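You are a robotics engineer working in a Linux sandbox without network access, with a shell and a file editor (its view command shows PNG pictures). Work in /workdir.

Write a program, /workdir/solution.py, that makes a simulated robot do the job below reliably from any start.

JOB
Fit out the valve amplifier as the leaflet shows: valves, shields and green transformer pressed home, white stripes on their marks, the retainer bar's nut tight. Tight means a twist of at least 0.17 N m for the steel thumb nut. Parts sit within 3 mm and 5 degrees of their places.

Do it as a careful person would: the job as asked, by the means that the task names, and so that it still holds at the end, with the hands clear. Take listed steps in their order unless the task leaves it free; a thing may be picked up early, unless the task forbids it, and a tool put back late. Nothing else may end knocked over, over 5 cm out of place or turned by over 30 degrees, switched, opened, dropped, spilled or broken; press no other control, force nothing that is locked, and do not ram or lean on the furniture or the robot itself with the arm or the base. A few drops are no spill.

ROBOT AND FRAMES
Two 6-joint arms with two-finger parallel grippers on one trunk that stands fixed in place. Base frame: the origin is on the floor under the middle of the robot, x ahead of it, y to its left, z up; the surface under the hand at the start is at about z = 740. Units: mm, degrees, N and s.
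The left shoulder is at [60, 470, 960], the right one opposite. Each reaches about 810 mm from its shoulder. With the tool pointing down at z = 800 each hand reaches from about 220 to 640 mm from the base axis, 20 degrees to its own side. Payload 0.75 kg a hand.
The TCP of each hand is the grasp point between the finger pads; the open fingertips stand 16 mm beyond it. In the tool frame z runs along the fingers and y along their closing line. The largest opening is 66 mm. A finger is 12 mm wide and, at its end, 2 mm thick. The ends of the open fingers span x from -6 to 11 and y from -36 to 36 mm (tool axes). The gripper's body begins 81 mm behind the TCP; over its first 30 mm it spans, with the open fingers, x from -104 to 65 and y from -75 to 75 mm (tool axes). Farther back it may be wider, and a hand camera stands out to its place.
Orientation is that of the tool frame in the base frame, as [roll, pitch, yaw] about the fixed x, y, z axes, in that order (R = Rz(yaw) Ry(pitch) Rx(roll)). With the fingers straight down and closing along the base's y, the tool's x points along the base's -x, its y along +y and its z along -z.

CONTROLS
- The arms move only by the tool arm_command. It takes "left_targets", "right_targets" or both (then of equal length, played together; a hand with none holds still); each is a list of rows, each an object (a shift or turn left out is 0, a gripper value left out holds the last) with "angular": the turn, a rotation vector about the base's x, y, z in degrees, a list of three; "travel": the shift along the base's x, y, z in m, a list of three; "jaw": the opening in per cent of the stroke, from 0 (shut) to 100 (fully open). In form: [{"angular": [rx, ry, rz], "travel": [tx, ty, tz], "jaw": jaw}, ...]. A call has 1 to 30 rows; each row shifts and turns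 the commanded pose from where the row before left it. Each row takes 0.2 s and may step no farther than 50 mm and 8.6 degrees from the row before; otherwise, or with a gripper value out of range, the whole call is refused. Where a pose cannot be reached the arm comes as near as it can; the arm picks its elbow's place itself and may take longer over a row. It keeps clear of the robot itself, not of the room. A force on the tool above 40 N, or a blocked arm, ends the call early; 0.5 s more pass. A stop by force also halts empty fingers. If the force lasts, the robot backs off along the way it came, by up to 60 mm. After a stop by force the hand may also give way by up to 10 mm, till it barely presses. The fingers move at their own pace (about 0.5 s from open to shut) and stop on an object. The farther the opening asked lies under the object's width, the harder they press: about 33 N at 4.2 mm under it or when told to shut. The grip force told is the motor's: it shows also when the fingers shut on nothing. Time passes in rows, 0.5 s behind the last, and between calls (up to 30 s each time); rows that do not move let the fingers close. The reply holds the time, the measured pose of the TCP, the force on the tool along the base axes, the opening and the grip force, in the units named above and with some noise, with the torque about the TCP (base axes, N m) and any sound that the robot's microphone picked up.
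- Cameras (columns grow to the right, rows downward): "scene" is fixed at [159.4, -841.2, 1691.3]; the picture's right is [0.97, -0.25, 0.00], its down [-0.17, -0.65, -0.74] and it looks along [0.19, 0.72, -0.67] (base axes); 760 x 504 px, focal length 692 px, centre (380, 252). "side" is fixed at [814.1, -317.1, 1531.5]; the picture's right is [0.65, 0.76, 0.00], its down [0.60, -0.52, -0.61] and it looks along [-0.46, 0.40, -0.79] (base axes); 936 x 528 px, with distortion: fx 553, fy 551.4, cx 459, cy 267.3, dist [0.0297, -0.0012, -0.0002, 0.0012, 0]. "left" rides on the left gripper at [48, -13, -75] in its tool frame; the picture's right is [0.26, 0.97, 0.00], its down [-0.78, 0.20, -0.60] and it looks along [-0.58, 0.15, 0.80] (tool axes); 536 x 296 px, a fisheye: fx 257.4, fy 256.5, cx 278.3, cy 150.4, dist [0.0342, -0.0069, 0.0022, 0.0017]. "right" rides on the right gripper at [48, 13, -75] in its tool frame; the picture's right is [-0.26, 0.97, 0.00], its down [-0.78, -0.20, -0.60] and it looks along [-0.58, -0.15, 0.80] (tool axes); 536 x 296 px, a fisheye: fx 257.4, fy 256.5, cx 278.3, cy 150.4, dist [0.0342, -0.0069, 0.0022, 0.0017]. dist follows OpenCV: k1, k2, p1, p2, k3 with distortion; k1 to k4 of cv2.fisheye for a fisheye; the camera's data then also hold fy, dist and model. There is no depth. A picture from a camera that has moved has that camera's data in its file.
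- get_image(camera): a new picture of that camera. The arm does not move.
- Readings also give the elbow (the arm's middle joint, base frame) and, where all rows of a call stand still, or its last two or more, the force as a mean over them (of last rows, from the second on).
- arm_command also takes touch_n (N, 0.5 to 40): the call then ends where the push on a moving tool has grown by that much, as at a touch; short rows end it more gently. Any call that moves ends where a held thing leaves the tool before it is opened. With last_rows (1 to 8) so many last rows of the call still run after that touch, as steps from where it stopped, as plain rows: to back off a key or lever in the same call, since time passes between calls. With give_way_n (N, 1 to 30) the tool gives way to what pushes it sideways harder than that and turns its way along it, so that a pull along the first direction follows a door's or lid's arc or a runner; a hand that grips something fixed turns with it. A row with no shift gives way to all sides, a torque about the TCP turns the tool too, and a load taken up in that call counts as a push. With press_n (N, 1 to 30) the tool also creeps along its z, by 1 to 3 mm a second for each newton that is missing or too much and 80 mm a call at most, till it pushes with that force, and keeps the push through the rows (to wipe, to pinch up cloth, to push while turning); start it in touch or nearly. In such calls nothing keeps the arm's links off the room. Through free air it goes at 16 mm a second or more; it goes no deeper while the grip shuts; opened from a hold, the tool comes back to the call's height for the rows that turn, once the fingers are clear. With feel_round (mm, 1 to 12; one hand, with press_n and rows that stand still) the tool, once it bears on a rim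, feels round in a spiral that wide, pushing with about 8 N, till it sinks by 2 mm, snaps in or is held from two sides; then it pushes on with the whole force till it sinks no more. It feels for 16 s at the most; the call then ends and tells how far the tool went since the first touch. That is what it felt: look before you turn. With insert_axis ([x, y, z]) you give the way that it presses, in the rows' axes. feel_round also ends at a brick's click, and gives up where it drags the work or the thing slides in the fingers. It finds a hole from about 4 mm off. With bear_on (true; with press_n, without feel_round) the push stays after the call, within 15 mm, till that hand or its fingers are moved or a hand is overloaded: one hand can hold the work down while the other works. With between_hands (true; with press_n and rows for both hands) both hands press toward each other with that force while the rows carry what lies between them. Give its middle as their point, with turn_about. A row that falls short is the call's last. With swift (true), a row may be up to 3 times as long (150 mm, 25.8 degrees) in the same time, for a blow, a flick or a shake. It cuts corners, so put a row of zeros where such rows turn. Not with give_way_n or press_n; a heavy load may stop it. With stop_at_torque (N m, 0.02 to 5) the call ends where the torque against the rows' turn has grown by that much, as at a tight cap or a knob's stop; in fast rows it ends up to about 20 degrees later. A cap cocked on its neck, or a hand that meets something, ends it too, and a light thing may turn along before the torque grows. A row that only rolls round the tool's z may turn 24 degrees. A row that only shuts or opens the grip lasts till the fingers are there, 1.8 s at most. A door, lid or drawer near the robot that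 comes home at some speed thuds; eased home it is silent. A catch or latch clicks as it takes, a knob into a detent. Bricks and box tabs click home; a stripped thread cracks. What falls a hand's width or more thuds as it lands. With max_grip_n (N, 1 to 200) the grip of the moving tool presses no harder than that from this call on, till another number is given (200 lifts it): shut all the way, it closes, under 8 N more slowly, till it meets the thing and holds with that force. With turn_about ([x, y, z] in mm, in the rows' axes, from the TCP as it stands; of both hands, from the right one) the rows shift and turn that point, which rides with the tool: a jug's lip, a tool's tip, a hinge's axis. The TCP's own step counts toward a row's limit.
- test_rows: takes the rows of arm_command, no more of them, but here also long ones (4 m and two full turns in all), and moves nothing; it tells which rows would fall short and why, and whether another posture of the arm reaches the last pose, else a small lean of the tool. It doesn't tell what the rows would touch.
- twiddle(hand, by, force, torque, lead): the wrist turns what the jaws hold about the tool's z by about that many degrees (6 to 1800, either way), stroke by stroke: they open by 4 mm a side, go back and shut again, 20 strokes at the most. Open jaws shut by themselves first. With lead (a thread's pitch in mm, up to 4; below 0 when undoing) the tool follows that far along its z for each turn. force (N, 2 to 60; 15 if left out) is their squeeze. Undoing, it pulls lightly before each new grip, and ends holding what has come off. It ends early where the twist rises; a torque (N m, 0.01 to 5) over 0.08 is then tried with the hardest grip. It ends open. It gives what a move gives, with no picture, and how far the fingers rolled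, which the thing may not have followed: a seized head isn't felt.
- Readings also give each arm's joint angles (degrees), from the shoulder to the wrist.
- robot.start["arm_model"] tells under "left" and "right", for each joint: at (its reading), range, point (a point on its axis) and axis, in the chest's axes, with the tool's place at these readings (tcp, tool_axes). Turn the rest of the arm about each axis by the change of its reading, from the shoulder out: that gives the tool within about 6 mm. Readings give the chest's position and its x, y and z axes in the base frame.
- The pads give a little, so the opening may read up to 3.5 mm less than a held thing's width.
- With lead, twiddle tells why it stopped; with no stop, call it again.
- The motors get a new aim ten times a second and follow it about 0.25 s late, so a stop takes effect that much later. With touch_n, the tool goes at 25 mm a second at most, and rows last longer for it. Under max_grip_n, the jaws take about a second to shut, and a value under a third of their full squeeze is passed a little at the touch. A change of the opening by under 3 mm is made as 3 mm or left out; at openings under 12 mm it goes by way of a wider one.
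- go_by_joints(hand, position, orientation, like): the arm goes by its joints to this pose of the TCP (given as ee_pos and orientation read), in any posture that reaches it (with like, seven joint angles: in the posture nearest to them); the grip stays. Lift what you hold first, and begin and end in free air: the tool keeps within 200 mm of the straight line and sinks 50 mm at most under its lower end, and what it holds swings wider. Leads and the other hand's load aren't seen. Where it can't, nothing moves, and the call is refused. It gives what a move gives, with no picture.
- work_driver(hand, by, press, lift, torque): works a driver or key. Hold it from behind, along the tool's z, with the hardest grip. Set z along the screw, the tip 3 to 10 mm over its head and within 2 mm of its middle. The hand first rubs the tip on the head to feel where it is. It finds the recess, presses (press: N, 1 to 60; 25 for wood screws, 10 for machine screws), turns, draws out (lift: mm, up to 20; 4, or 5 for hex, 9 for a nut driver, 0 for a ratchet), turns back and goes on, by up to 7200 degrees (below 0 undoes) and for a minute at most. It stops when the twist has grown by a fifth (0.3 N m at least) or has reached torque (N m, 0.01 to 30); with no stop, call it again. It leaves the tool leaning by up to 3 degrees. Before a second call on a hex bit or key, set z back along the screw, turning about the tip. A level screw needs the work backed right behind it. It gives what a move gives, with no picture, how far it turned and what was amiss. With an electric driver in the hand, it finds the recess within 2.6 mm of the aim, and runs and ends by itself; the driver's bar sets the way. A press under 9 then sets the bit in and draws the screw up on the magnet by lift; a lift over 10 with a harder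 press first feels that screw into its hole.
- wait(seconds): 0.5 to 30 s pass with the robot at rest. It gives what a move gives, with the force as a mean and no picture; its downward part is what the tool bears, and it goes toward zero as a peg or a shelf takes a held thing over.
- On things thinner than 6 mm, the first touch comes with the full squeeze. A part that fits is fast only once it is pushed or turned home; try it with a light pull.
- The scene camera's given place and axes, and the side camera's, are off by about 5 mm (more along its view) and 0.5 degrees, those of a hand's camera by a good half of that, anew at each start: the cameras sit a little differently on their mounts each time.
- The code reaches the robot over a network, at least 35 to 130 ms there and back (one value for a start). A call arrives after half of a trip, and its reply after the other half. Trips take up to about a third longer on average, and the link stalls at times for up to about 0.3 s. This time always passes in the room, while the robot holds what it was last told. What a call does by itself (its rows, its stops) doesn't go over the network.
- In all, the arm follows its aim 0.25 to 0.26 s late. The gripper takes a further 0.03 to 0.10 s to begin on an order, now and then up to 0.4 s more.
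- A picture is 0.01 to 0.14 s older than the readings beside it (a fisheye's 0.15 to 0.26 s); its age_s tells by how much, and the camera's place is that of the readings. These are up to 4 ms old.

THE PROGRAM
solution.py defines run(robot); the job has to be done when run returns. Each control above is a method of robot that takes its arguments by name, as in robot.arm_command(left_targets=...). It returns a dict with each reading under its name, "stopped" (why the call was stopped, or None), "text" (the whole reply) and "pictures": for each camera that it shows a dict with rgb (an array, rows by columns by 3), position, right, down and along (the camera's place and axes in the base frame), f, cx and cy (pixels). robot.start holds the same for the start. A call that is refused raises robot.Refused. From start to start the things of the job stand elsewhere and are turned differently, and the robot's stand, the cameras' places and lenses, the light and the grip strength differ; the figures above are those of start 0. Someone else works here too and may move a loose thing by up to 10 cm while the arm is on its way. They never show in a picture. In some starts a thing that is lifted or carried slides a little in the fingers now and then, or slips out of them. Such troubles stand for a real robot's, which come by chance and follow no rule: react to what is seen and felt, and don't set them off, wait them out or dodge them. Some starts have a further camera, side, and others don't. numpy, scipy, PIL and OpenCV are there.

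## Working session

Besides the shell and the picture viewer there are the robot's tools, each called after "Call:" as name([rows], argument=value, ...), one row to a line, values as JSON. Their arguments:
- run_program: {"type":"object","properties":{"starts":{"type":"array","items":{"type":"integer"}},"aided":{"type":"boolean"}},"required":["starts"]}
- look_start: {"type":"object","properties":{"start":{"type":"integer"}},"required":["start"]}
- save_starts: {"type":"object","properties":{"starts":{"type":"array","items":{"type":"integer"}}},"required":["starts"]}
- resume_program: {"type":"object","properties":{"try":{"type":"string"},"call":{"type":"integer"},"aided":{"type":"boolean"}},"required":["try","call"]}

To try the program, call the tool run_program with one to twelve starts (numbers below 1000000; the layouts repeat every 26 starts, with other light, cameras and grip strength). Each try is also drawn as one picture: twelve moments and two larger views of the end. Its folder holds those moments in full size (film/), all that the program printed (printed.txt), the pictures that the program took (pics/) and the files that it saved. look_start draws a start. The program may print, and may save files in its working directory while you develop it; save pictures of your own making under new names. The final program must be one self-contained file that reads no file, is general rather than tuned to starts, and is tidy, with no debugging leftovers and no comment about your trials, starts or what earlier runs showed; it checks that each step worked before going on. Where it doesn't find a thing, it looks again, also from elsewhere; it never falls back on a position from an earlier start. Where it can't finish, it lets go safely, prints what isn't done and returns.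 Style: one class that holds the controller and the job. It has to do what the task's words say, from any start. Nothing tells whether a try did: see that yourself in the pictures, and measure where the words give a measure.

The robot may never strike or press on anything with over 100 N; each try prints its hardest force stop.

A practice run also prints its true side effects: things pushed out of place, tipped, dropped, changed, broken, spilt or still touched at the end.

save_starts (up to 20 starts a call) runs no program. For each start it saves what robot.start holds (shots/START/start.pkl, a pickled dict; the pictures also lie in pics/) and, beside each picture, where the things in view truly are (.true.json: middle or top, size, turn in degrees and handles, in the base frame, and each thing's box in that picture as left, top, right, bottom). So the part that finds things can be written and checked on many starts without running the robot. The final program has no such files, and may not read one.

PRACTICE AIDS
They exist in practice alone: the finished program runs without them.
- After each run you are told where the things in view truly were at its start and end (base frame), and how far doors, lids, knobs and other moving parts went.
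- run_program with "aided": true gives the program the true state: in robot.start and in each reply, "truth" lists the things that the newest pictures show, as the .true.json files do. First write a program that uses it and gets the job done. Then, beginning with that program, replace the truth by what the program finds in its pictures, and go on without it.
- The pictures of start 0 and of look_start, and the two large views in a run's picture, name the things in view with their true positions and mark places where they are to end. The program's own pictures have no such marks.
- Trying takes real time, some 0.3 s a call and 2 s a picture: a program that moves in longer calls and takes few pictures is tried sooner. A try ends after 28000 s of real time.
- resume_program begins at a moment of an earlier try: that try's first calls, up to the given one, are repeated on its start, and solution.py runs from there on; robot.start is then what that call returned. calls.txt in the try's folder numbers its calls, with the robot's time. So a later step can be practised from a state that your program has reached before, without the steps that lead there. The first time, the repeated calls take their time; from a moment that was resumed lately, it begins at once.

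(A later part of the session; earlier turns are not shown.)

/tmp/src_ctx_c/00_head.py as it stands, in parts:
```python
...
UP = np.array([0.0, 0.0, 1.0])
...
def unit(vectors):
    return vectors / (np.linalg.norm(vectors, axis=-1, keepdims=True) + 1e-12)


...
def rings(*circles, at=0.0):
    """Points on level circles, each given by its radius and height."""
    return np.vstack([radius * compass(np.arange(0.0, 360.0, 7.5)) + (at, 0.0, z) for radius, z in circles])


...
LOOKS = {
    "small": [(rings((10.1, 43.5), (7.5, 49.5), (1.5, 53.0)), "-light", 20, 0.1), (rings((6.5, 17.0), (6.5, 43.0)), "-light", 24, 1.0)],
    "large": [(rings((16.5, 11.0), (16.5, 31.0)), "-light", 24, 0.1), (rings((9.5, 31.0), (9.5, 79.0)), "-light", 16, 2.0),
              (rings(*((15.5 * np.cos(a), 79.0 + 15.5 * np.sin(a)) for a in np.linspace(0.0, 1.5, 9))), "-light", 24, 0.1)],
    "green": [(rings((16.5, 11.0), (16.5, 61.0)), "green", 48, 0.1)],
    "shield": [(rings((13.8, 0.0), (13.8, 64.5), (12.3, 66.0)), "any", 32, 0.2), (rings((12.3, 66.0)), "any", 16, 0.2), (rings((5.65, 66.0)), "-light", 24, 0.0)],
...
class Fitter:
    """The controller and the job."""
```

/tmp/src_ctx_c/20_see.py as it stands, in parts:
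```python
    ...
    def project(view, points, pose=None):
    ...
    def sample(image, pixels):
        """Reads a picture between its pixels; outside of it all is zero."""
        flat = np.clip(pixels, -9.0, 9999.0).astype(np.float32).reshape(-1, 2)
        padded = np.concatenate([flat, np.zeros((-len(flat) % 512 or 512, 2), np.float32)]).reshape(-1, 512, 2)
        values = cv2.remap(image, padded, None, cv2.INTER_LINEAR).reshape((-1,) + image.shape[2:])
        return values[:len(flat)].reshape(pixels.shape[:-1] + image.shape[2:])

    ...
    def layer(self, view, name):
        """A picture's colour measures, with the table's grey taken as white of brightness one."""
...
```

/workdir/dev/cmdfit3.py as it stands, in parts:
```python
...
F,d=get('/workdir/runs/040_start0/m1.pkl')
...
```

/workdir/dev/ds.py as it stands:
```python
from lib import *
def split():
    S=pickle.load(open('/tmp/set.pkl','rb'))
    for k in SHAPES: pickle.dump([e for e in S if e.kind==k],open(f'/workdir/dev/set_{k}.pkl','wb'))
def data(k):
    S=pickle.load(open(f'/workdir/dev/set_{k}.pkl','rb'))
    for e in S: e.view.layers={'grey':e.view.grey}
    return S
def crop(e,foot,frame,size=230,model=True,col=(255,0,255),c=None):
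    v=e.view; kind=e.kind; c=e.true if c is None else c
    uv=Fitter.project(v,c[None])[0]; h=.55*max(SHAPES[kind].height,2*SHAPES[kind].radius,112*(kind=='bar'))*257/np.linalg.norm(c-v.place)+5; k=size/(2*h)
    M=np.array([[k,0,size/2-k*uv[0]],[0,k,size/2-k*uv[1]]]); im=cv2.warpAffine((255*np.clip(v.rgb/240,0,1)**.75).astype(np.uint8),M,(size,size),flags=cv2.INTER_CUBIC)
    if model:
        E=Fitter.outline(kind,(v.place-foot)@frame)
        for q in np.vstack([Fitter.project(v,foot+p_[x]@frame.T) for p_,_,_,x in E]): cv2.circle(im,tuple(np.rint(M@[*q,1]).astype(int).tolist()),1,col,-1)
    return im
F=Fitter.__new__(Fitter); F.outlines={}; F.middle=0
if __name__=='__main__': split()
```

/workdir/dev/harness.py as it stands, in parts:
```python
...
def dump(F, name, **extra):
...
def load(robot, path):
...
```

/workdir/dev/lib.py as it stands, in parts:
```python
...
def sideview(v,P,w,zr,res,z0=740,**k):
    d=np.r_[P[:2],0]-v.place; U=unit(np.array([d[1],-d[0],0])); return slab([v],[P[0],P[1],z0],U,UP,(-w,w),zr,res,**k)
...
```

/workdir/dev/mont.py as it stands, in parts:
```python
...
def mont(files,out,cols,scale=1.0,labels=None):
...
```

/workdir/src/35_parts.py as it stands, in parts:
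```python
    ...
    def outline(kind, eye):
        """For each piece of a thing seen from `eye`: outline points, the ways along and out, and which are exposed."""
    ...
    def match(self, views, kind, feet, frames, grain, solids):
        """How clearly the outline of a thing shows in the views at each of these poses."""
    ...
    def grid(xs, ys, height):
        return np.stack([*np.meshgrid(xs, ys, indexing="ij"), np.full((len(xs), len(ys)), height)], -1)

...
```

View /tmp/m.png

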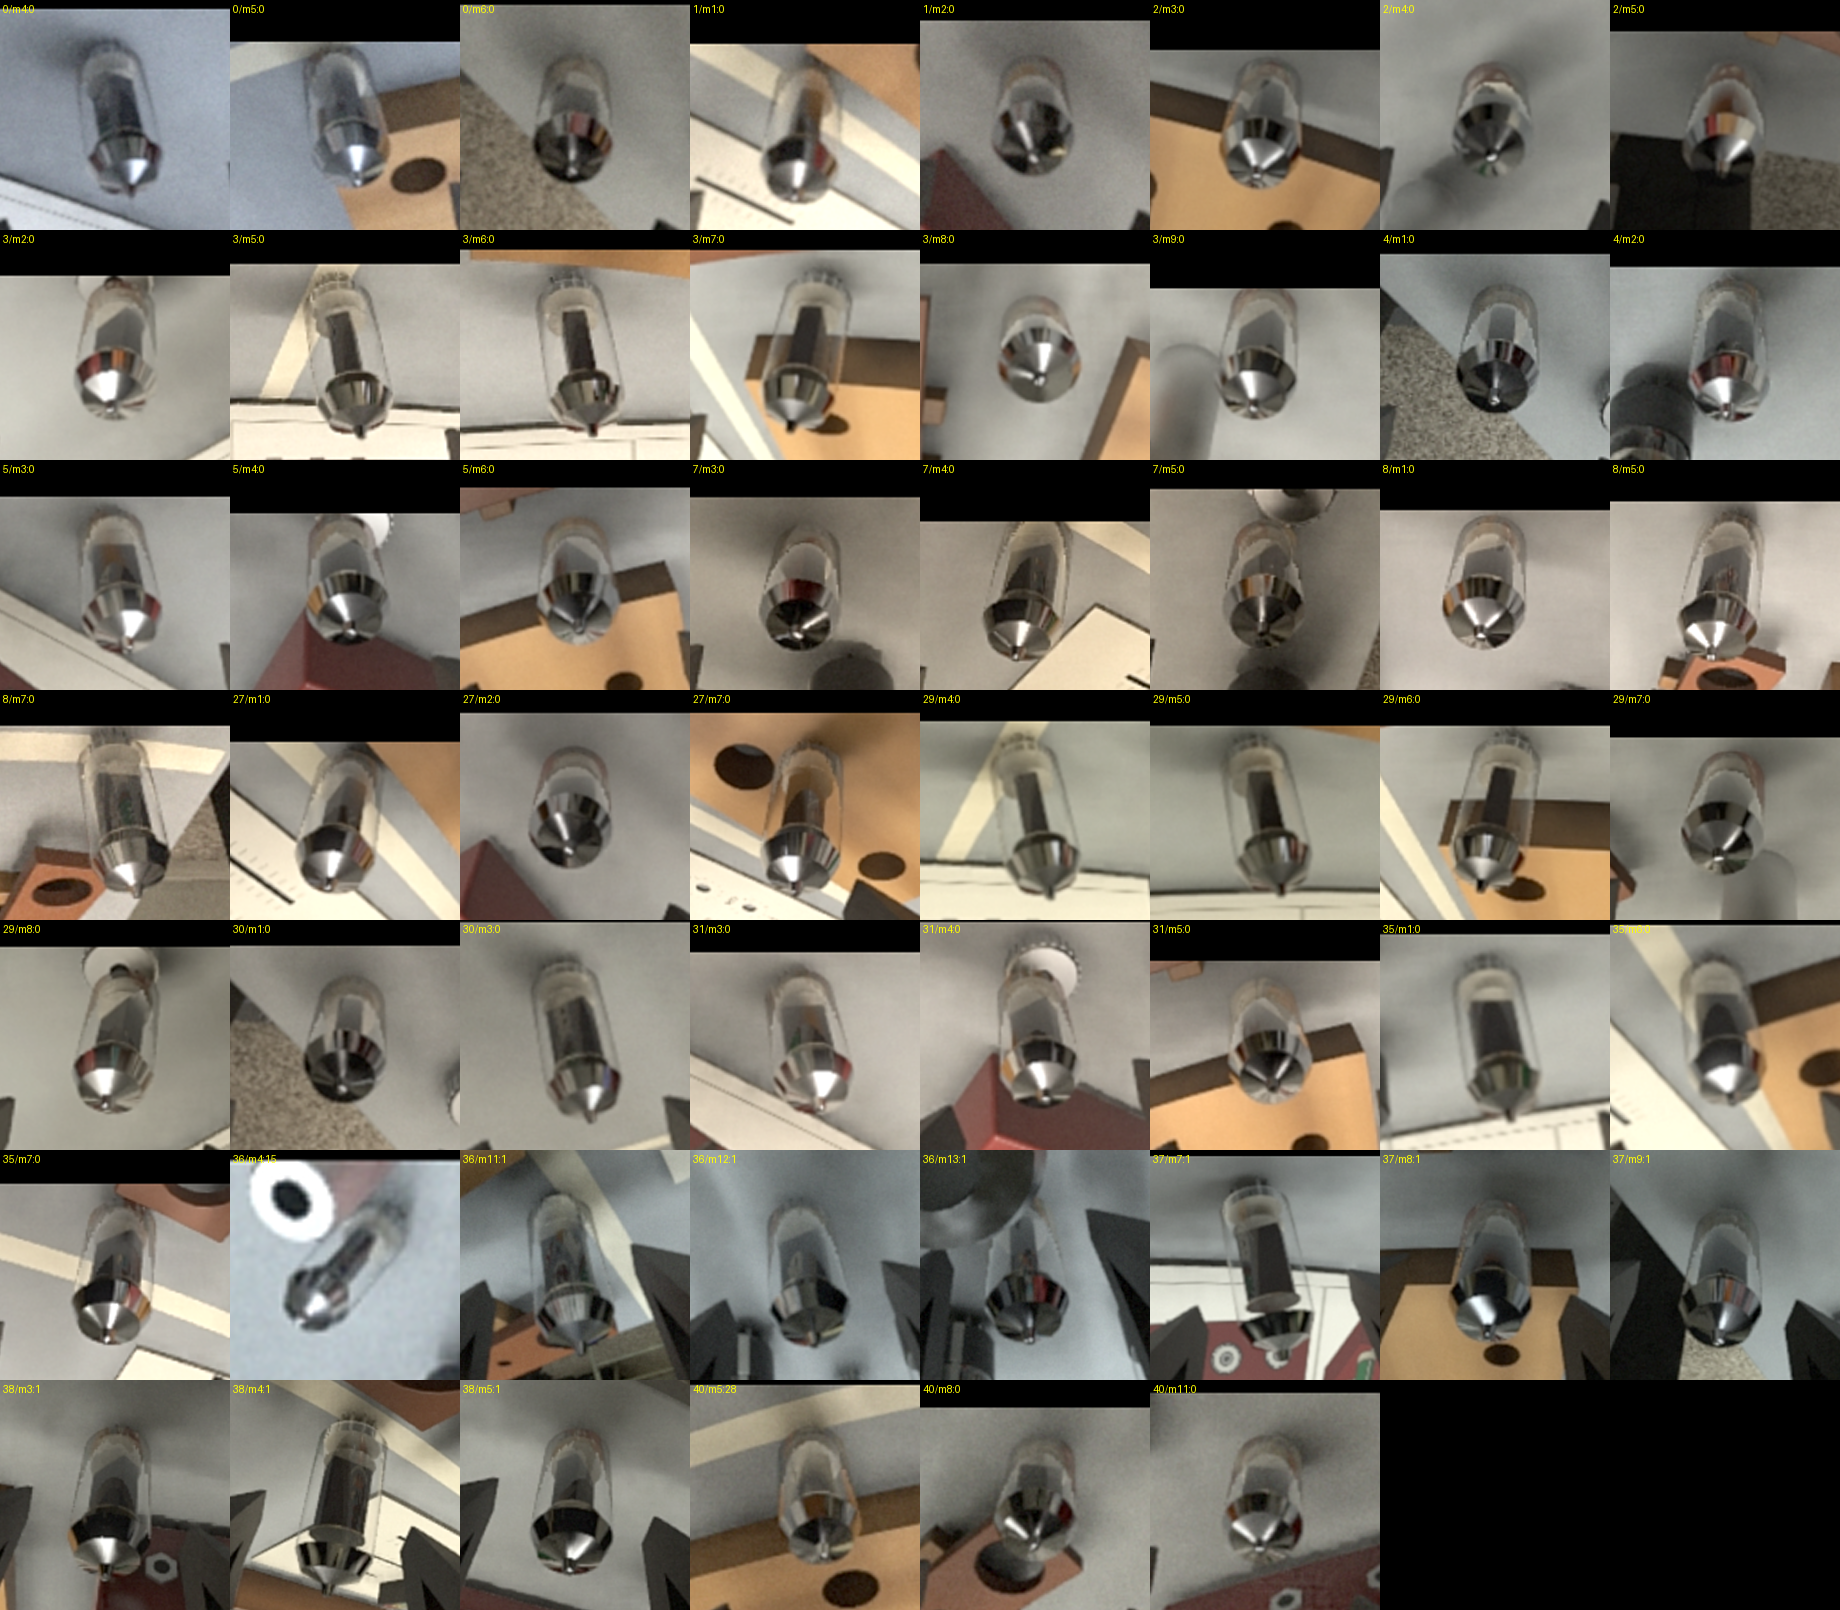

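```bash
cd /workdir/dev; export PYTHONPATH=$PYTHONPATH:.; cat > t25.py <<'EOF'
from ds import *
def tensor(v,eps,sg,pre=0.6):
    c=np.sqrt(cv2.GaussianBlur((v.rgb/v.grey).astype(np.float32),(0,0),pre)+.05)
    gx,gy=cv2.Sobel(c,-1,1,0,scale=1/8),cv2.Sobel(c,-1,0,1,scale=1/8)
    J=np.dstack([(gx*gx-gy*gy).sum(2),2*(gx*gy).sum(2),(gx*gx+gy*gy).sum(2)])
    return cv2.GaussianBlur(J[...,:2]/(J[...,2:]+eps**2),(0,0),sg)
PIECES=[(rings((10.1,43.5),(7.5,49.5),(1.5,53.)),'a',32,0),(rings((7.5,49.5),(1.5,53.)),'b',24,0),(rings((10.4,9.),(10.4,43.5)),'c',48,0),(rings((6.5,17.),(6.5,43.)),'d',32,0),(rings((1.4,52.),(1.2,56.5)),'e',8,0)]
def feats(e,feet,frame,T):
    v=e.view; LOOKS['x']=PIECES; E=Fitter.outline('x',(v.place-feet.mean(0))@frame); out=[]; op=F.layer(v,'open')
    for (p,al,ac,ex),pc in zip(E,PIECES):
        P=feet[:,None]+p@frame.T; a=F.project(v,P-1.5*ac@frame.T); b=F.project(v,P+1.5*ac@frame.T); m=(a+b)/2; n=unit(b-a)
        use=(F.sample(op,a)>.99)&(F.sample(op,b)>.99)
        if pc[1] in 'cd': use&=(p[:,2]<42.5)
        row=[]
        for t in T:
            s=F.sample(t,m); row.append(s[...,0]*(n[...,0]**2-n[...,1]**2)+s[...,1]*2*n[...,0]*n[...,1])
        L=F.layer(v,'light'); row.append(np.clip((F.sample(L,b)-F.sample(L,a))/.3,-1,1))
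        A=F.layer(v,'any'); row.append(np.clip((np.linalg.norm(F.sample(A,b)-F.sample(A,a),axis=-1)-.05)/.3,-1,1))
        out.append([(r*use).sum(1)/(use.sum(1)+pc[2]*.2) for r in row])
    return np.array(out)
if __name__=='__main__':
    S=[e for e in data('small') if e.t['tilt']<10 and abs(e.frame[2,2])>.97]; R=[]; st=np.arange(-10,10.1,1.)
    for e in S:
        T=[tensor(e.view,eps,sg) for eps,sg in ((.02,1.),(.04,1.),(.02,1.8),(.04,1.8))]
        frame=e.frame; foot=e.true-28*frame[:,2]
        if e.gripped: foot[2]=e.foot[2]
        feet=F.grid(st,st,0).reshape(-1,3)+foot
        R.append((feats(e,feet,frame,T),F.match([e.view],'small',feet,np.tile(frame,(len(feet),1,1)),2.,()),e.gripped,e.tag,foot)); e.view.layers={}
    pickle.dump(R,open('/tmp/R.pkl','wb'))
EOF
python3 t25.py; cat > t26.py <<'EOF'
from ds import *
R=pickle.load(open('/tmp/R.pkl','rb')); st=np.arange(-10,10.1,1.); G=F.grid(st,st,0).reshape(-1,3)[:,:2]
def ev(f,name,show=False):
    o=[]
    for X,old,g,tag,foot in R:
        s=f(X,old); near=np.linalg.norm(G,axis=1)<4.1; b=np.flatnonzero(near)[s[near].argmax()]; far=np.linalg.norm(G-G[b],axis=1)>4.5
        o.append((s[b]-s[far].max(),s[b],np.linalg.norm(G[s.argmax()]),g))
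        if show and o[-1][0]<.03: print('   ',tag,np.round(o[-1],2),G[s.argmax()])
    o=np.array(o); print('%-22s'%name,*['| n %d bad %d  margin/score q5 %.2f med %.2f score q5 %.2f med %.2f err %.1f'%(len(x),(x[:,2]>4.5).sum(),np.quantile(x[:,0]/x[:,1],.05),np.median(x[:,0]/x[:,1]),np.quantile(x[:,1],.05),np.median(x[:,1]),np.median(x[:,2])) for x in (o[o[:,3]==0],o[o[:,3]==1])])
if __name__=='__main__':
  ev(lambda X,old:old,'old')
  for i in range(5):
    for j in range(6): ev(lambda X,old:X[i,j]+1e-6,f'piece {i} feat {j}')
  for j in range(4): ev(lambda X,old:X[:4,j].mean(0),f'all feat {j}'); ev(lambda X,old:X[:3,j].mean(0),f'3 feat {j}'); ev(lambda X,old:X[:3,j].mean(0)+.4*old,f'3 feat {j}+old')
EOF
python3 t26.py
```

```text
old                    | n 108 bad 28  margin/score q5 -0.17 med 0.16 score q5 0.43 med 0.69 err 3.0 | n 168 bad 70  margin/score q5 -0.44 med 0.05 score q5 0.38 med 0.65 err 3.2
piece 0 feat 0         | n 108 bad 20  margin/score q5 -0.40 med 0.33 score q5 0.28 med 0.39 err 2.0 | n 168 bad 55  margin/score q5 -0.52 med 0.18 score q5 0.10 med 0.32 err 2.8
piece 0 feat 1         | n 108 bad 21  margin/score q5 -0.31 med 0.40 score q5 0.25 med 0.36 err 2.0 | n 168 bad 57  margin/score q5 -0.63 med 0.21 score q5 0.10 med 0.27 err 3.0
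piece 0 feat 2         | n 108 bad 23  margin/score q5 -0.14 med 0.36 score q5 0.24 med 0.34 err 2.1 | n 168 bad 53  margin/score q5 -0.66 med 0.19 score q5 0.06 med 0.27 err 2.9
piece 0 feat 3         | n 108 bad 22  margin/score q5 -0.19 med 0.41 score q5 0.21 med 0.30 err 2.0 | n 168 bad 51  margin/score q5 -0.66 med 0.18 score q5 0.06 med 0.23 err 2.9
piece 0 feat 4         | n 108 bad 34  margin/score q5 -0.82 med 0.15 score q5 0.24 med 0.56 err 3.0 | n 168 bad 106  margin/score q5 -1.66 med -0.09 score q5 0.16 med 0.40 err 7.2
piece 0 feat 5         | n 108 bad 28  margin/score q5 -0.14 med 0.16 score q5 0.59 med 0.70 err 2.2 | n 168 bad 82  margin/score q5 -0.27 med 0.01 score q5 0.43 med 0.61 err 4.5
piece 1 feat 0         | n 108 bad 68  margin/score q5 -3.79 med -0.05 score q5 0.03 med 0.25 err 5.8 | n 168 bad 80  margin/score q5 -2.74 med 0.06 score q5 0.01 med 0.28 err 4.1
piece 1 feat 1         | n 108 bad 67  margin/score q5 -4.13 med -0.05 score q5 0.03 med 0.23 err 5.5 | n 168 bad 78  margin/score q5 -2.71 med 0.07 score q5 0.01 med 0.25 err 3.8
piece 1 feat 2         | n 108 bad 72  margin/score q5 -4.97 med -0.21 score q5 0.00 med 0.19 err 6.3 | n 168 bad 97  margin/score q5 -3.01 med -0.03 score q5 0.01 med 0.20 err 7.0
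piece 1 feat 3         | n 108 bad 72  margin/score q5 -4.12 med -0.18 score q5 0.01 med 0.17 err 6.3 | n 168 bad 97  margin/score q5 -3.53 med -0.01 score q5 0.01 med 0.19 err 6.4
piece 1 feat 4         | n 108 bad 80  margin/score q5 -1.91 med -0.16 score q5 0.14 med 0.37 err 8.1 | n 168 bad 140  margin/score q5 -4.60 med -0.36 score q5 -0.06 med 0.31 err 8.9
piece 1 feat 5         | n 108 bad 50  margin/score q5 -0.22 med 0.02 score q5 0.55 med 0.70 err 4.2 | n 168 bad 83  margin/score q5 -0.31 med -0.00 score q5 0.48 med 0.68 err 4.5
piece 2 feat 0         | n 108 bad 24  margin/score q5 -0.10 med 0.09 score q5 0.27 med 0.42 err 2.0 | n 168 bad 75  margin/score q5 -0.86 med 0.02 score q5 0.15 med 0.31 err 4.2
piece 2 feat 1         | n 108 bad 32  margin/score q5 -0.18 med 0.09 score q5 0.21 med 0.32 err 2.2 | n 168 bad 91  margin/score q5 -0.94 med -0.05 score q5 0.11 med 0.23 err 5.2
piece 2 feat 2         | n 108 bad 35  margin/score q5 -0.14 med 0.04 score q5 0.22 med 0.35 err 3.2 | n 168 bad 88  margin/score q5 -0.89 med -0.02 score q5 0.12 med 0.26 err 5.0
piece 2 feat 3         | n 108 bad 49  margin/score q5 -0.20 med 0.03 score q5 0.17 med 0.26 err 4.2 | n 168 bad 106  margin/score q5 -0.94 med -0.09 score q5 0.09 med 0.19 err 7.2
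piece 2 feat 4         | n 108 bad 92  margin/score q5 -1.02 med -0.29 score q5 0.16 med 0.32 err 9.2 | n 168 bad 123  margin/score q5 -1.14 med -0.20 score q5 0.15 med 0.32 err 6.9
piece 2 feat 5         | n 108 bad 103  margin/score q5 -0.68 med -0.25 score q5 0.28 med 0.38 err 10.0 | n 168 bad 128  margin/score q5 -0.61 med -0.15 score q5 0.25 med 0.41 err 8.4
piece 3 feat 0         | n 108 bad 49  margin/score q5 -0.14 med 0.03 score q5 0.34 med 0.44 err 4.1 | n 168 bad 52  margin/score q5 -0.26 med 0.08 score q5 0.27 med 0.40 err 3.2
piece 3 feat 1         | n 108 bad 41  margin/score q5 -0.15 med 0.03 score q5 0.27 med 0.36 err 3.4 | n 168 bad 54  margin/score q5 -0.30 med 0.09 score q5 0.21 med 0.34 err 3.4
piece 3 feat 2         | n 108 bad 43  margin/score q5 -0.11 med 0.02 score q5 0.29 med 0.38 err 3.6 | n 168 bad 52  margin/score q5 -0.26 med 0.09 score q5 0.24 med 0.34 err 3.2
piece 3 feat 3         | n 108 bad 34  margin/score q5 -0.11 med 0.05 score q5 0.23 med 0.31 err 3.2 | n 168 bad 50  margin/score q5 -0.26 med 0.09 score q5 0.19 med 0.28 err 3.2
piece 3 feat 4         | n 108 bad 31  margin/score q5 -0.41 med 0.08 score q5 0.35 med 0.55 err 3.2 | n 168 bad 60  margin/score q5 -0.37 med 0.06 score q5 0.33 med 0.50 err 2.8
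piece 3 feat 5         | n 108 bad 40  margin/score q5 -0.19 med 0.04 score q5 0.48 med 0.64 err 3.4 | n 168 bad 61  margin/score q5 -0.25 med 0.05 score q5 0.44 med 0.59 err 3.0
piece 4 feat 0         | n 108 bad 89  margin/score q5 -4.36 med -0.68 score q5 0.08 med 0.23 err 8.4 | n 168 bad 144  margin/score q5 -2.21 med -0.54 score q5 0.11 med 0.23 err 8.5
piece 4 feat 1         | n 108 bad 87  margin/score q5 -4.56 med -0.64 score q5 0.08 med 0.21 err 8.5 | n 168 bad 137  margin/score q5 -2.20 med -0.55 score q5 0.12 med 0.20 err 8.1
piece 4 feat 2         | n 108 bad 91  margin/score q5 -15.75 med -1.20 score q5 0.01 med 0.12 err 8.5 | n 168 bad 148  margin/score q5 -3.91 med -0.86 score q5 0.06 med 0.15 err 8.4
piece 4 feat 3         | n 108 bad 91  margin/score q5 -11.66 med -1.04 score q5 0.02 med 0.11 err 8.5 | n 168 bad 146  margin/score q5 -4.12 med -0.81 score q5 0.05 med 0.13 err 8.5
piece 4 feat 4         | n 108 bad 68  margin/score q5 -1.14 med -0.10 score q5 0.32 med 0.61 err 6.0 | n 168 bad 104  margin/score q5 -0.83 med -0.06 score q5 0.29 med 0.56 err 6.4
piece 4 feat 5         | n 108 bad 90  margin/score q5 -0.23 med -0.04 score q5 0.65 med 0.77 err 7.8 | n 168 bad 129  margin/score q5 -0.56 med -0.05 score q5 0.50 med 0.76 err 8.2
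all feat 0             | n 108 bad 22  margin/score q5 -0.02 med 0.30 score q5 0.21 med 0.33 err 2.0 | n 168 bad 26  margin/score q5 -0.40 med 0.31 score q5 0.12 med 0.26 err 2.0
3 feat 0               | n 108 bad 22  margin/score q5 -0.21 med 0.36 score q5 0.21 med 0.33 err 2.0 | n 168 bad 39  margin/score q5 -0.53 med 0.32 score q5 0.08 med 0.26 err 2.0
3 feat 0+old           | n 108 bad 22  margin/score q5 -0.20 med 0.37 score q5 0.38 med 0.57 err 2.0 | n 168 bad 33  margin/score q5 -0.53 med 0.28 score q5 0.19 med 0.48 err 1.4
all feat 1             | n 108 bad 20  margin/score q5 -0.03 med 0.34 score q5 0.18 med 0.28 err 2.0 | n 168 bad 29  margin/score q5 -0.29 med 0.31 score q5 0.10 med 0.21 err 1.7
3 feat 1               | n 108 bad 22  margin/score q5 -0.22 med 0.39 score q5 0.17 med 0.28 err 2.0 | n 168 bad 38  margin/score q5 -0.58 med 0.30 score q5 0.07 med 0.21 err 2.0
3 feat 1+old           | n 108 bad 23  margin/score q5 -0.20 med 0.37 score q5 0.34 med 0.53 err 2.0 | n 168 bad 34  margin/score q5 -0.56 med 0.26 score q5 0.20 med 0.43 err 1.4
all feat 2             | n 108 bad 16  margin/score q5 -0.12 med 0.26 score q5 0.19 med 0.29 err 2.0 | n 168 bad 30  margin/score q5 -0.32 med 0.33 score q5 0.11 med 0.23 err 2.0
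3 feat 2               | n 108 bad 20  margin/score q5 -0.10 med 0.33 score q5 0.19 med 0.28 err 2.0 | n 168 bad 38  margin/score q5 -0.69 med 0.29 score q5 0.07 med 0.21 err 2.0
3 feat 2+old           | n 108 bad 21  margin/score q5 -0.12 med 0.33 score q5 0.35 med 0.52 err 2.0 | n 168 bad 34  margin/score q5 -0.59 med 0.26 score q5 0.18 med 0.44 err 2.0
all feat 3             | n 108 bad 16  margin/score q5 -0.13 med 0.30 score q5 0.16 med 0.24 err 2.0 | n 168 bad 30  margin/score q5 -0.28 med 0.33 score q5 0.08 med 0.19 err 2.0
3 feat 3               | n 108 bad 21  margin/score q5 -0.26 med 0.36 score q5 0.15 med 0.23 err 2.0 | n 168 bad 37  margin/score q5 -0.61 med 0.29 score q5 0.05 med 0.18 err 2.0
3 feat 3+old           | n 108 bad 20  margin/score q5 -0.15 med 0.34 score q5 0.31 med 0.47 err 2.0 | n 168 bad 33  margin/score q5 -0.58 med 0.24 score q5 0.18 med 0.40 err 2.0
```

```bash
cd /workdir/dev; export PYTHONPATH=$PYTHONPATH:.; cat > t27.py <<'EOF'
from t26 import *
import t25
S={e.tag:e for e in data('small')}; ims=[];lab=[]
LOOKS['small']=t25.PIECES[:3]
f=lambda X,old:(X[0,3]*1.5+X[1,3]*.5+X[2,3]+X[3,3])/4
for X,old,g,tag,foot in R:
    s=f(X,old); b=s.argmax()
    if np.linalg.norm(G[b])>4.5 and g==int(sys.argv[1]):
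        e=S[tag]; ims.append(crop(e,foot+[*G[b],0],e.frame)); lab.append(tag[9:]+' %s %.2f'%(G[b].astype(int),s[b]))
mont(ims,'/tmp/m%s.png'%sys.argv[1],8,1,lab)
EOF
python3 t27.py 0; python3 t27.py 1; python3 -c "
import cv2,numpy as np
cv2.imwrite('/tmp/m.png',np.vstack([cv2.imread('/tmp/m0.png'),cv2.imread('/tmp/m1.png')]))"
```

```text
(no output)
```

View /tmp/m.png

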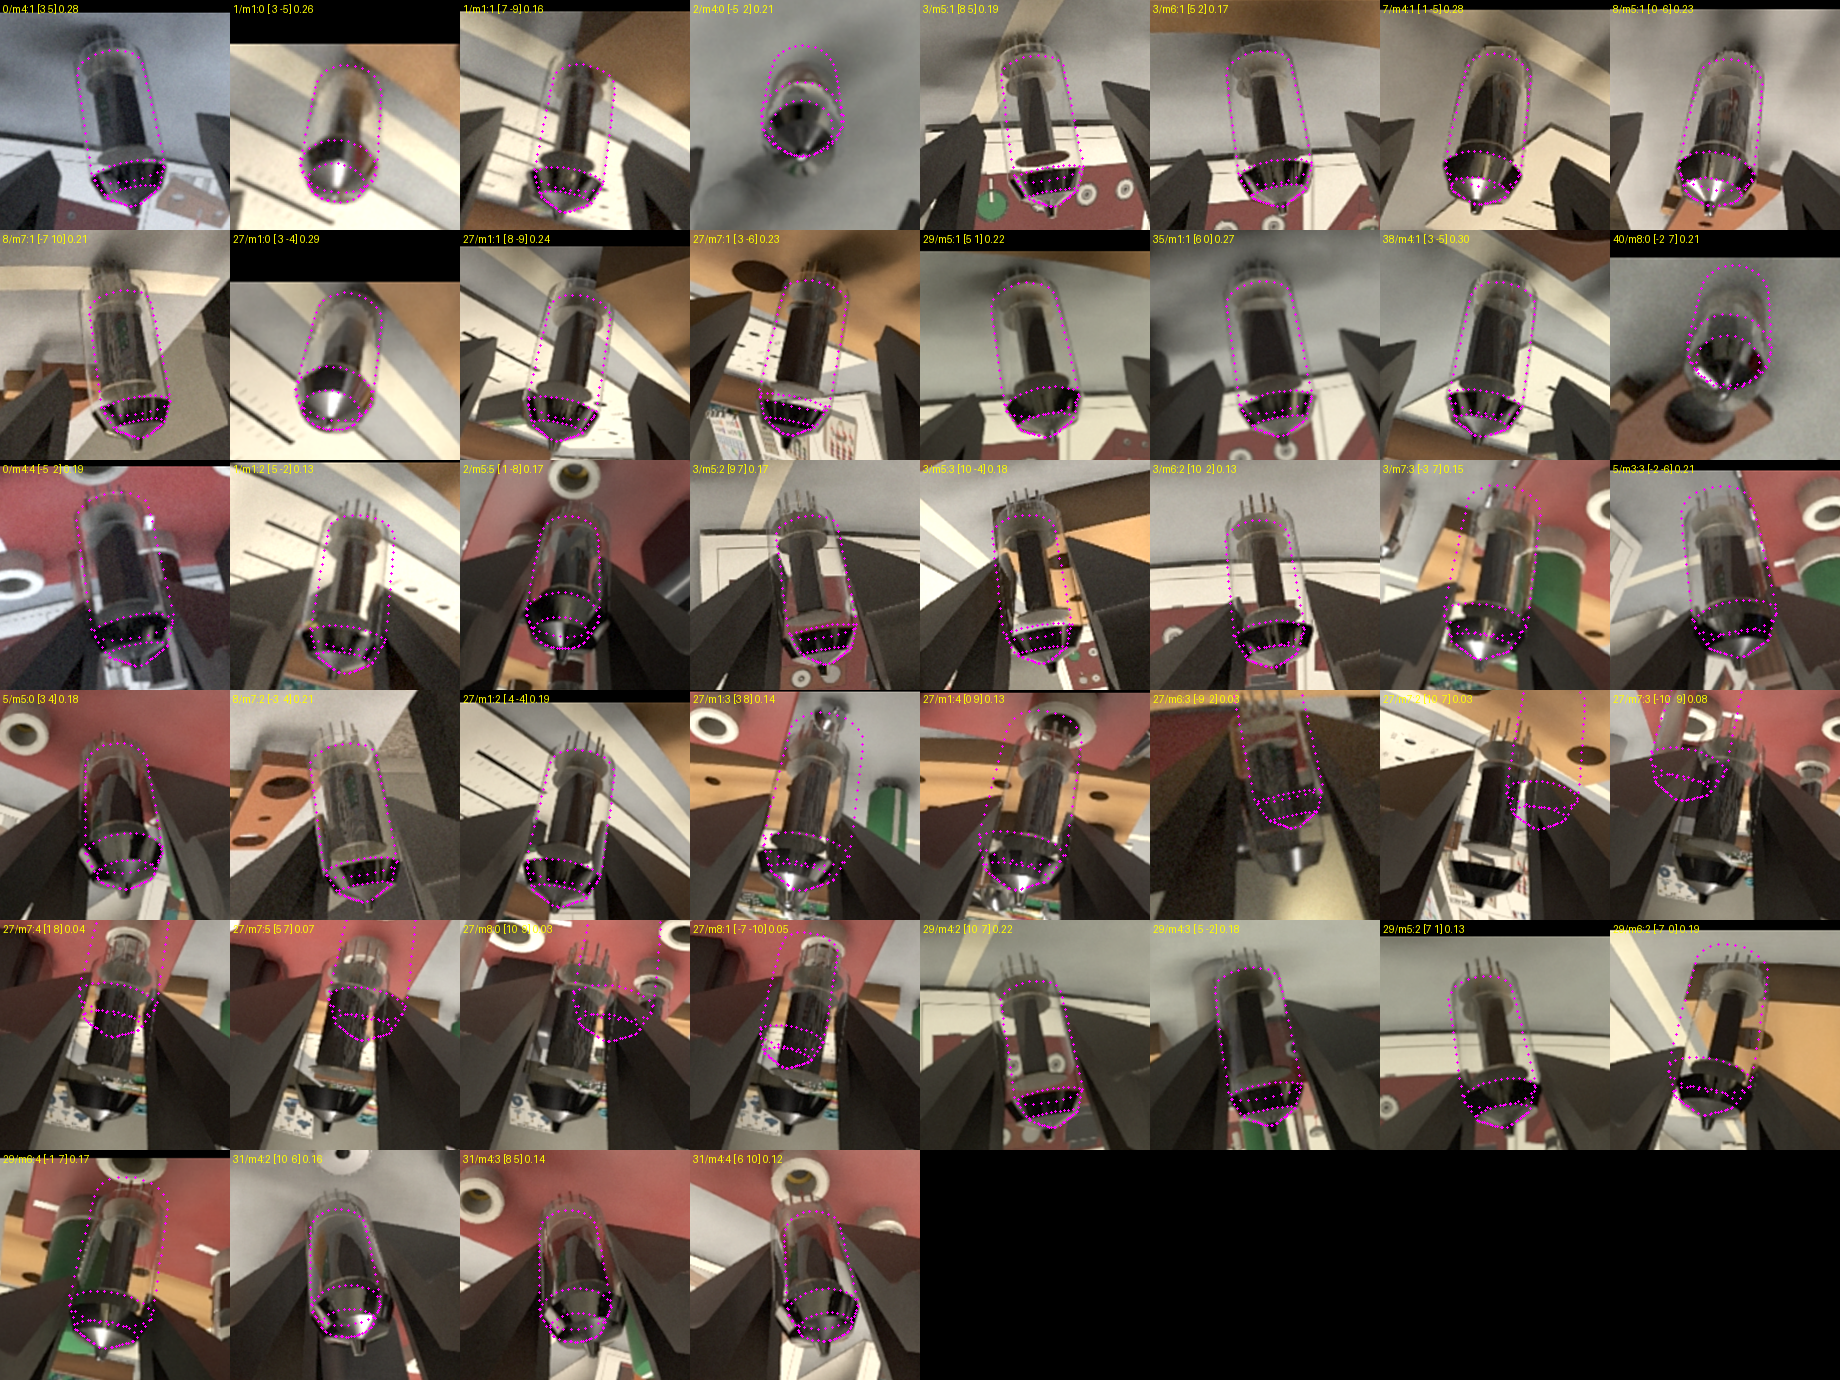

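```bash
cd /workdir/dev; export PYTHONPATH=$PYTHONPATH:.; cat > t28.py <<'EOF'
from ds import *
S=[e for e in data('small') if e.t['tilt']<5 and abs(e.frame[2,2])>.97 and not e.gripped]
print(S[0].t)
S.sort(key=lambda e:unit(e.view.place-e.foot-45*UP)[2]); ims=[];lab=[]
for e in S[:6]:
    v=Record(**{**vars(e.view),'rgb':e.view.rgb.astype(np.float32)}); im=sideview(v,e.foot,16,(-4,62),.1,z0=e.foot[2],grid=5); ims.append(im); lab.append('%s %.0f'%(e.tag[9:],np.degrees(np.arcsin(unit(e.view.place-e.foot-45*UP)[2]))))
mont(ims,'/tmp/m.png',6,1,lab)
EOF
python3 t28.py
```

```text
{'name': 'small valve', 'centre': [604.0, -13.0, 768.0], 'size': [21.0, 21.0, 56.0], 'yaw': -164.0, 'tilt': 0, 'foot_top_z': [740.0, 796.0]}
```

View /tmp/m.png

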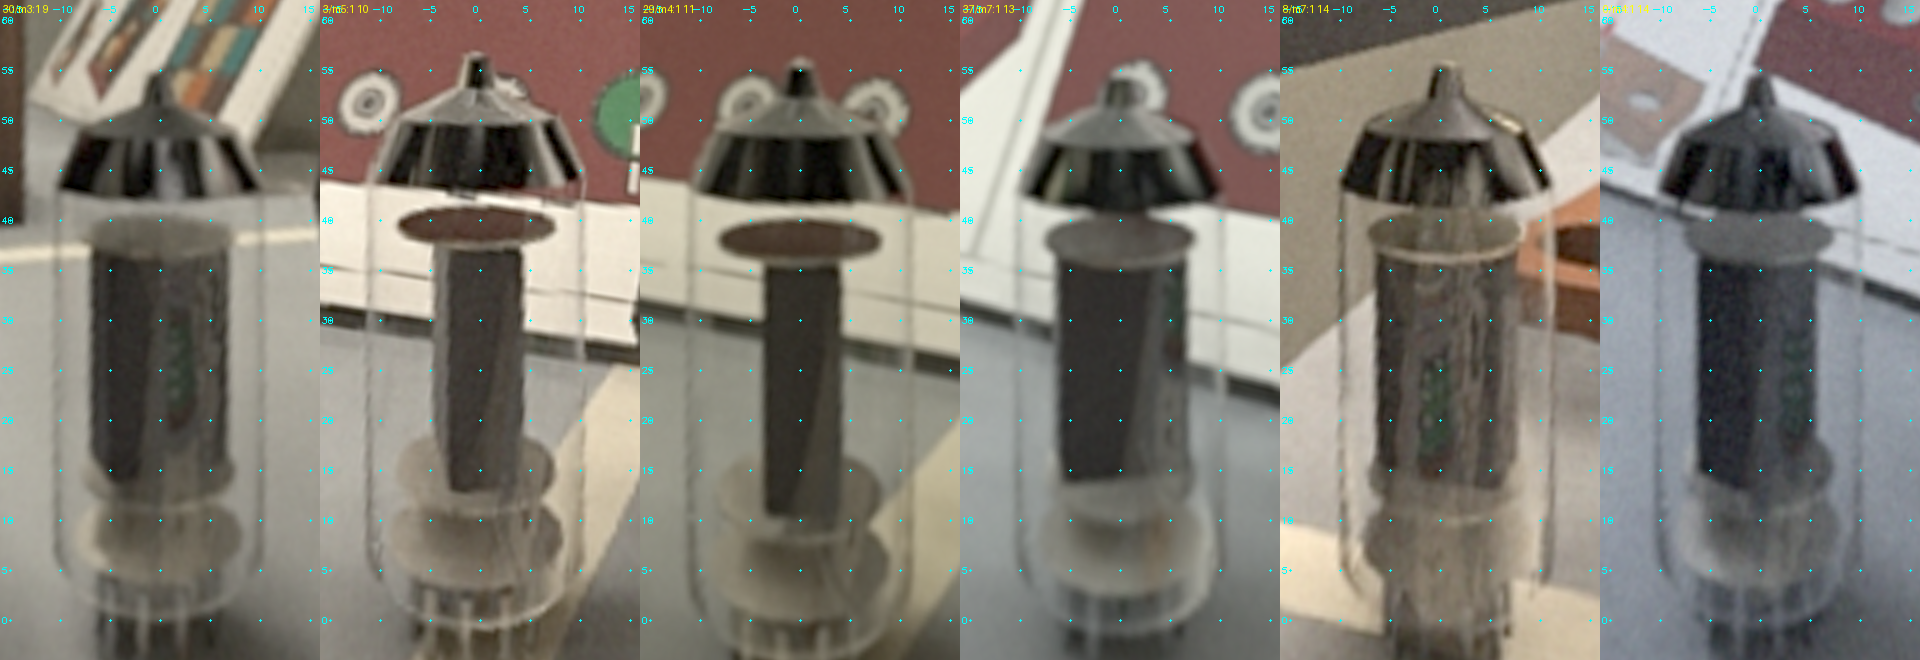

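```bash
cd /workdir/dev; export PYTHONPATH=$PYTHONPATH:.; python3 - <<'EOF'
s=open('t25.py').read()
a=s.index('PIECES='); b=s.index('def feats')
s=s[:a]+"PIECES=[(rings((10.1,44.),(7.5,50.),(1.5,52.8)),'a',32,0),(rings((7.5,50.),(1.5,52.8)),'b',24,0),(rings((10.4,7.),(10.4,44.)),'c',48,0),(rings((6.,15.),(6.,39.)),'d',32,0),(rings((8.8,47.),(7.5,50.),(1.5,52.8)),'e',24,0),(rings((4.5,51.4),(1.5,52.8)),'f',16,0),(rings((7.8,39.)),'g',24,0),(rings((1.6,52.6),(1.0,56.)),'h',8,0)]\n"+s[b:]
s=s.replace("if pc[1] in 'cd': use&=(p[:,2]<42.5)","if pc[1] in 'cdg':\n            hull=cv2.convexHull(F.project(v,feet.mean(0)+PIECES[0][0]@frame.T).astype(np.float32)); use&=np.array([cv2.pointPolygonTest(hull,q,True)<-2 for q in F.project(v,feet.mean(0)+p@frame.T).tolist()])")
s=s.replace("((.02,1.),(.04,1.),(.02,1.8),(.04,1.8))","((.015,1.2),(.03,1.2),(.06,1.2),(.03,1.8))")
s=s.replace("e.gripped,e.tag,foot)","e.gripped,e.tag,foot,unit(foot+46*frame[:,2]-e.view.place))").replace("and abs(e.frame[2,2])>.97]","and abs(e.frame[2,2])>.97 and not (e.start==27 and e.view.arm.side=='right')]")
open('t25.py','w').write(s)
EOF
python3 t25.py; cat > t26.py <<'EOF'
from ds import *
from scipy.optimize import minimize
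from scipy.special import logsumexp
R=pickle.load(open('/tmp/R.pkl','rb')); st=np.arange(-10,10.1,1.); G3=F.grid(st,st,0).reshape(-1,3); G=G3[:,:2]
def perp(ray,c=0): d=G3-c; return np.linalg.norm(d-np.outer(d@ray,ray),axis=1)
def ev(f,name,show=False):
    o=[]
    for X,old,g,tag,foot,ray in R:
        s=f(X,old); near=perp(ray)<3.6; b=np.flatnonzero(near)[s[near].argmax()]; far=perp(ray,G3[b])>3.5
        o.append((s[b]-s[far].max(),s[b],perp(ray)[s.argmax()],g))
        if show and o[-1][0]<.05*o[-1][1]: print('   ',tag,np.round(o[-1],2),G[s.argmax()])
    o=np.array(o); print('%-22s'%name,*['| n %d bad %d  margin/score q5 %.2f med %.2f score q5 %.2f med %.2f err %.1f'%(len(x),(x[:,2]>4).sum(),np.quantile(x[:,0]/x[:,1],.05),np.median(x[:,0]/x[:,1]),np.quantile(x[:,1],.05),np.median(x[:,1]),np.median(x[:,2])) for x in (o[o[:,3]==0],o[o[:,3]==1])])
def learn(idx):
    A=np.array([[X[i,j] for i,j in idx] for X,*_ in R]); N=np.array([-.5*(perp(r[-1])/1.8)**2 for r in R])
    def L(w):
        s=np.einsum('nkg,k->ng',A,w); return (logsumexp(s,1)-logsumexp(s+N,1)).sum()+.01*(w@w)
    r=minimize(L,np.ones(len(idx)),method='BFGS'); print('loss %.1f'%r.fun,dict(zip(idx,r.x.round(1).tolist())))
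    return lambda X,old:sum(w*X[i,j] for w,(i,j) in zip(r.x,idx))/np.abs(r.x).sum()
if __name__=='__main__':
  ev(lambda X,old:old,'old')
  for j in range(4): ev(learn([(i,j) for i in range(8)]+[(i,k) for i in range(8) for k in (4,5)]),f'all {j}')
  for j in range(4): ev(learn([(i,j) for i in range(8)]),f'grain {j}')
EOF
python3 t26.py
```

```text
old                    | n 108 bad 15  margin/score q5 -0.08 med 0.21 score q5 0.43 med 0.69 err 2.2 | n 167 bad 33  margin/score q5 -0.24 med 0.16 score q5 0.39 med 0.68 err 1.9
loss 120.0 {(0, 0): 11.4, (1, 0): 4.7, (2, 0): 14.2, (3, 0): 12.8, (4, 0): -4.8, (5, 0): -7.0, (6, 0): -1.9, (7, 0): 8.0, (0, 4): 1.2, (0, 5): -2.1, (1, 4): 3.3, (1, 5): 4.4, (2, 4): 5.2, (2, 5): -0.3, (3, 4): 6.3, (3, 5): 1.9, (4, 4): -1.5, (4, 5): -4.7, (5, 4): -0.6, (5, 5): 3.2, (6, 4): 7.2, (6, 5): 8.1, (7, 4): 1.2, (7, 5): -3.2}
all 0                  | n 108 bad 2  margin/score q5 0.20 med 0.35 score q5 0.15 med 0.20 err 1.0 | n 167 bad 3  margin/score q5 0.06 med 0.37 score q5 0.12 med 0.18 err 1.0
loss 122.5 {(0, 1): 13.3, (1, 1): 5.0, (2, 1): 15.0, (3, 1): 12.7, (4, 1): -4.0, (5, 1): -6.9, (6, 1): -1.8, (7, 1): 8.2, (0, 4): 0.9, (0, 5): -2.1, (1, 4): 3.1, (1, 5): 4.3, (2, 4): 5.9, (2, 5): -0.1, (3, 4): 6.4, (3, 5): 3.1, (4, 4): -1.6, (4, 5): -4.9, (5, 4): -0.7, (5, 5): 3.1, (6, 4): 6.8, (6, 5): 7.5, (7, 4): 1.1, (7, 5): -3.0}
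all 1                  | n 108 bad 2  margin/score q5 0.21 med 0.37 score q5 0.14 med 0.19 err 1.0 | n 167 bad 3  margin/score q5 0.08 med 0.38 score q5 0.11 med 0.17 err 1.0
loss 127.2 {(0, 2): 11.7, (1, 2): 8.8, (2, 2): 10.3, (3, 2): 6.1, (4, 2): -4.5, (5, 2): -5.9, (6, 2): 8.3, (7, 2): 6.0, (0, 4): 4.7, (0, 5): 0.8, (1, 4): 4.5, (1, 5): 7.3, (2, 4): 6.6, (2, 5): 0.3, (3, 4): 6.4, (3, 5): 6.5, (4, 4): -3.7, (4, 5): -8.0, (5, 4): -3.4, (5, 5): -0.9, (6, 4): 7.5, (6, 5): 0.4, (7, 4): 0.7, (7, 5): -0.7}
all 2                  | n 108 bad 2  margin/score q5 0.22 med 0.44 score q5 0.12 med 0.18 err 1.1 | n 167 bad 4  margin/score q5 0.13 med 0.45 score q5 0.09 med 0.16 err 1.0
loss 126.9 {(0, 3): 11.4, (1, 3): 8.9, (2, 3): 10.1, (3, 3): 9.0, (4, 3): -4.9, (5, 3): -6.6, (6, 3): 4.5, (7, 3): 6.8, (0, 4): 4.5, (0, 5): 0.5, (1, 4): 4.4, (1, 5): 7.8, (2, 4): 6.3, (2, 5): 1.3, (3, 4): 6.3, (3, 5): 5.0, (4, 4): -3.8, (4, 5): -9.1, (5, 4): -3.2, (5, 5): -1.6, (6, 4): 7.9, (6, 5): 2.1, (7, 4): 0.8, (7, 5): -0.4}
all 3                  | n 108 bad 3  margin/score q5 0.20 med 0.39 score q5 0.12 med 0.17 err 1.0 | n 167 bad 4  margin/score q5 0.09 med 0.42 score q5 0.09 med 0.16 err 1.0
loss 134.2 {(0, 0): 15.4, (1, 0): 1.1, (2, 0): 15.0, (3, 0): 14.9, (4, 0): -1.9, (5, 0): -9.5, (6, 0): 0.9, (7, 0): 6.3}
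grain 0                | n 108 bad 1  margin/score q5 0.26 med 0.42 score q5 0.23 med 0.32 err 1.0 | n 167 bad 8  margin/score q5 0.03 med 0.42 score q5 0.16 med 0.24 err 1.0
loss 138.3 {(0, 1): 17.1, (1, 1): 1.6, (2, 1): 14.8, (3, 1): 15.5, (4, 1): -1.4, (5, 1): -8.8, (6, 1): 1.5, (7, 1): 6.5}
grain 1                | n 108 bad 1  margin/score q5 0.31 med 0.45 score q5 0.22 med 0.28 err 1.0 | n 167 bad 9  margin/score q5 0.05 med 0.44 score q5 0.13 med 0.21 err 1.0
loss 146.3 {(0, 2): 16.7, (1, 2): 5.4, (2, 2): 11.3, (3, 2): 13.9, (4, 2): -2.1, (5, 2): -9.4, (6, 2): 10.0, (7, 2): 6.5}
grain 2                | n 108 bad 2  margin/score q5 0.38 med 0.53 score q5 0.15 med 0.20 err 1.1 | n 167 bad 8  margin/score q5 0.08 med 0.55 score q5 0.06 med 0.16 err 1.0
loss 144.2 {(0, 3): 18.1, (1, 3): 2.0, (2, 3): 14.0, (3, 3): 17.3, (4, 3): -2.0, (5, 3): -10.4, (6, 3): 3.7, (7, 3): 6.5}
grain 3                | n 108 bad 1  margin/score q5 0.31 med 0.44 score q5 0.18 med 0.23 err 1.0 | n 167 bad 9  margin/score q5 0.09 med 0.47 score q5 0.11 med 0.19 err 1.0
```

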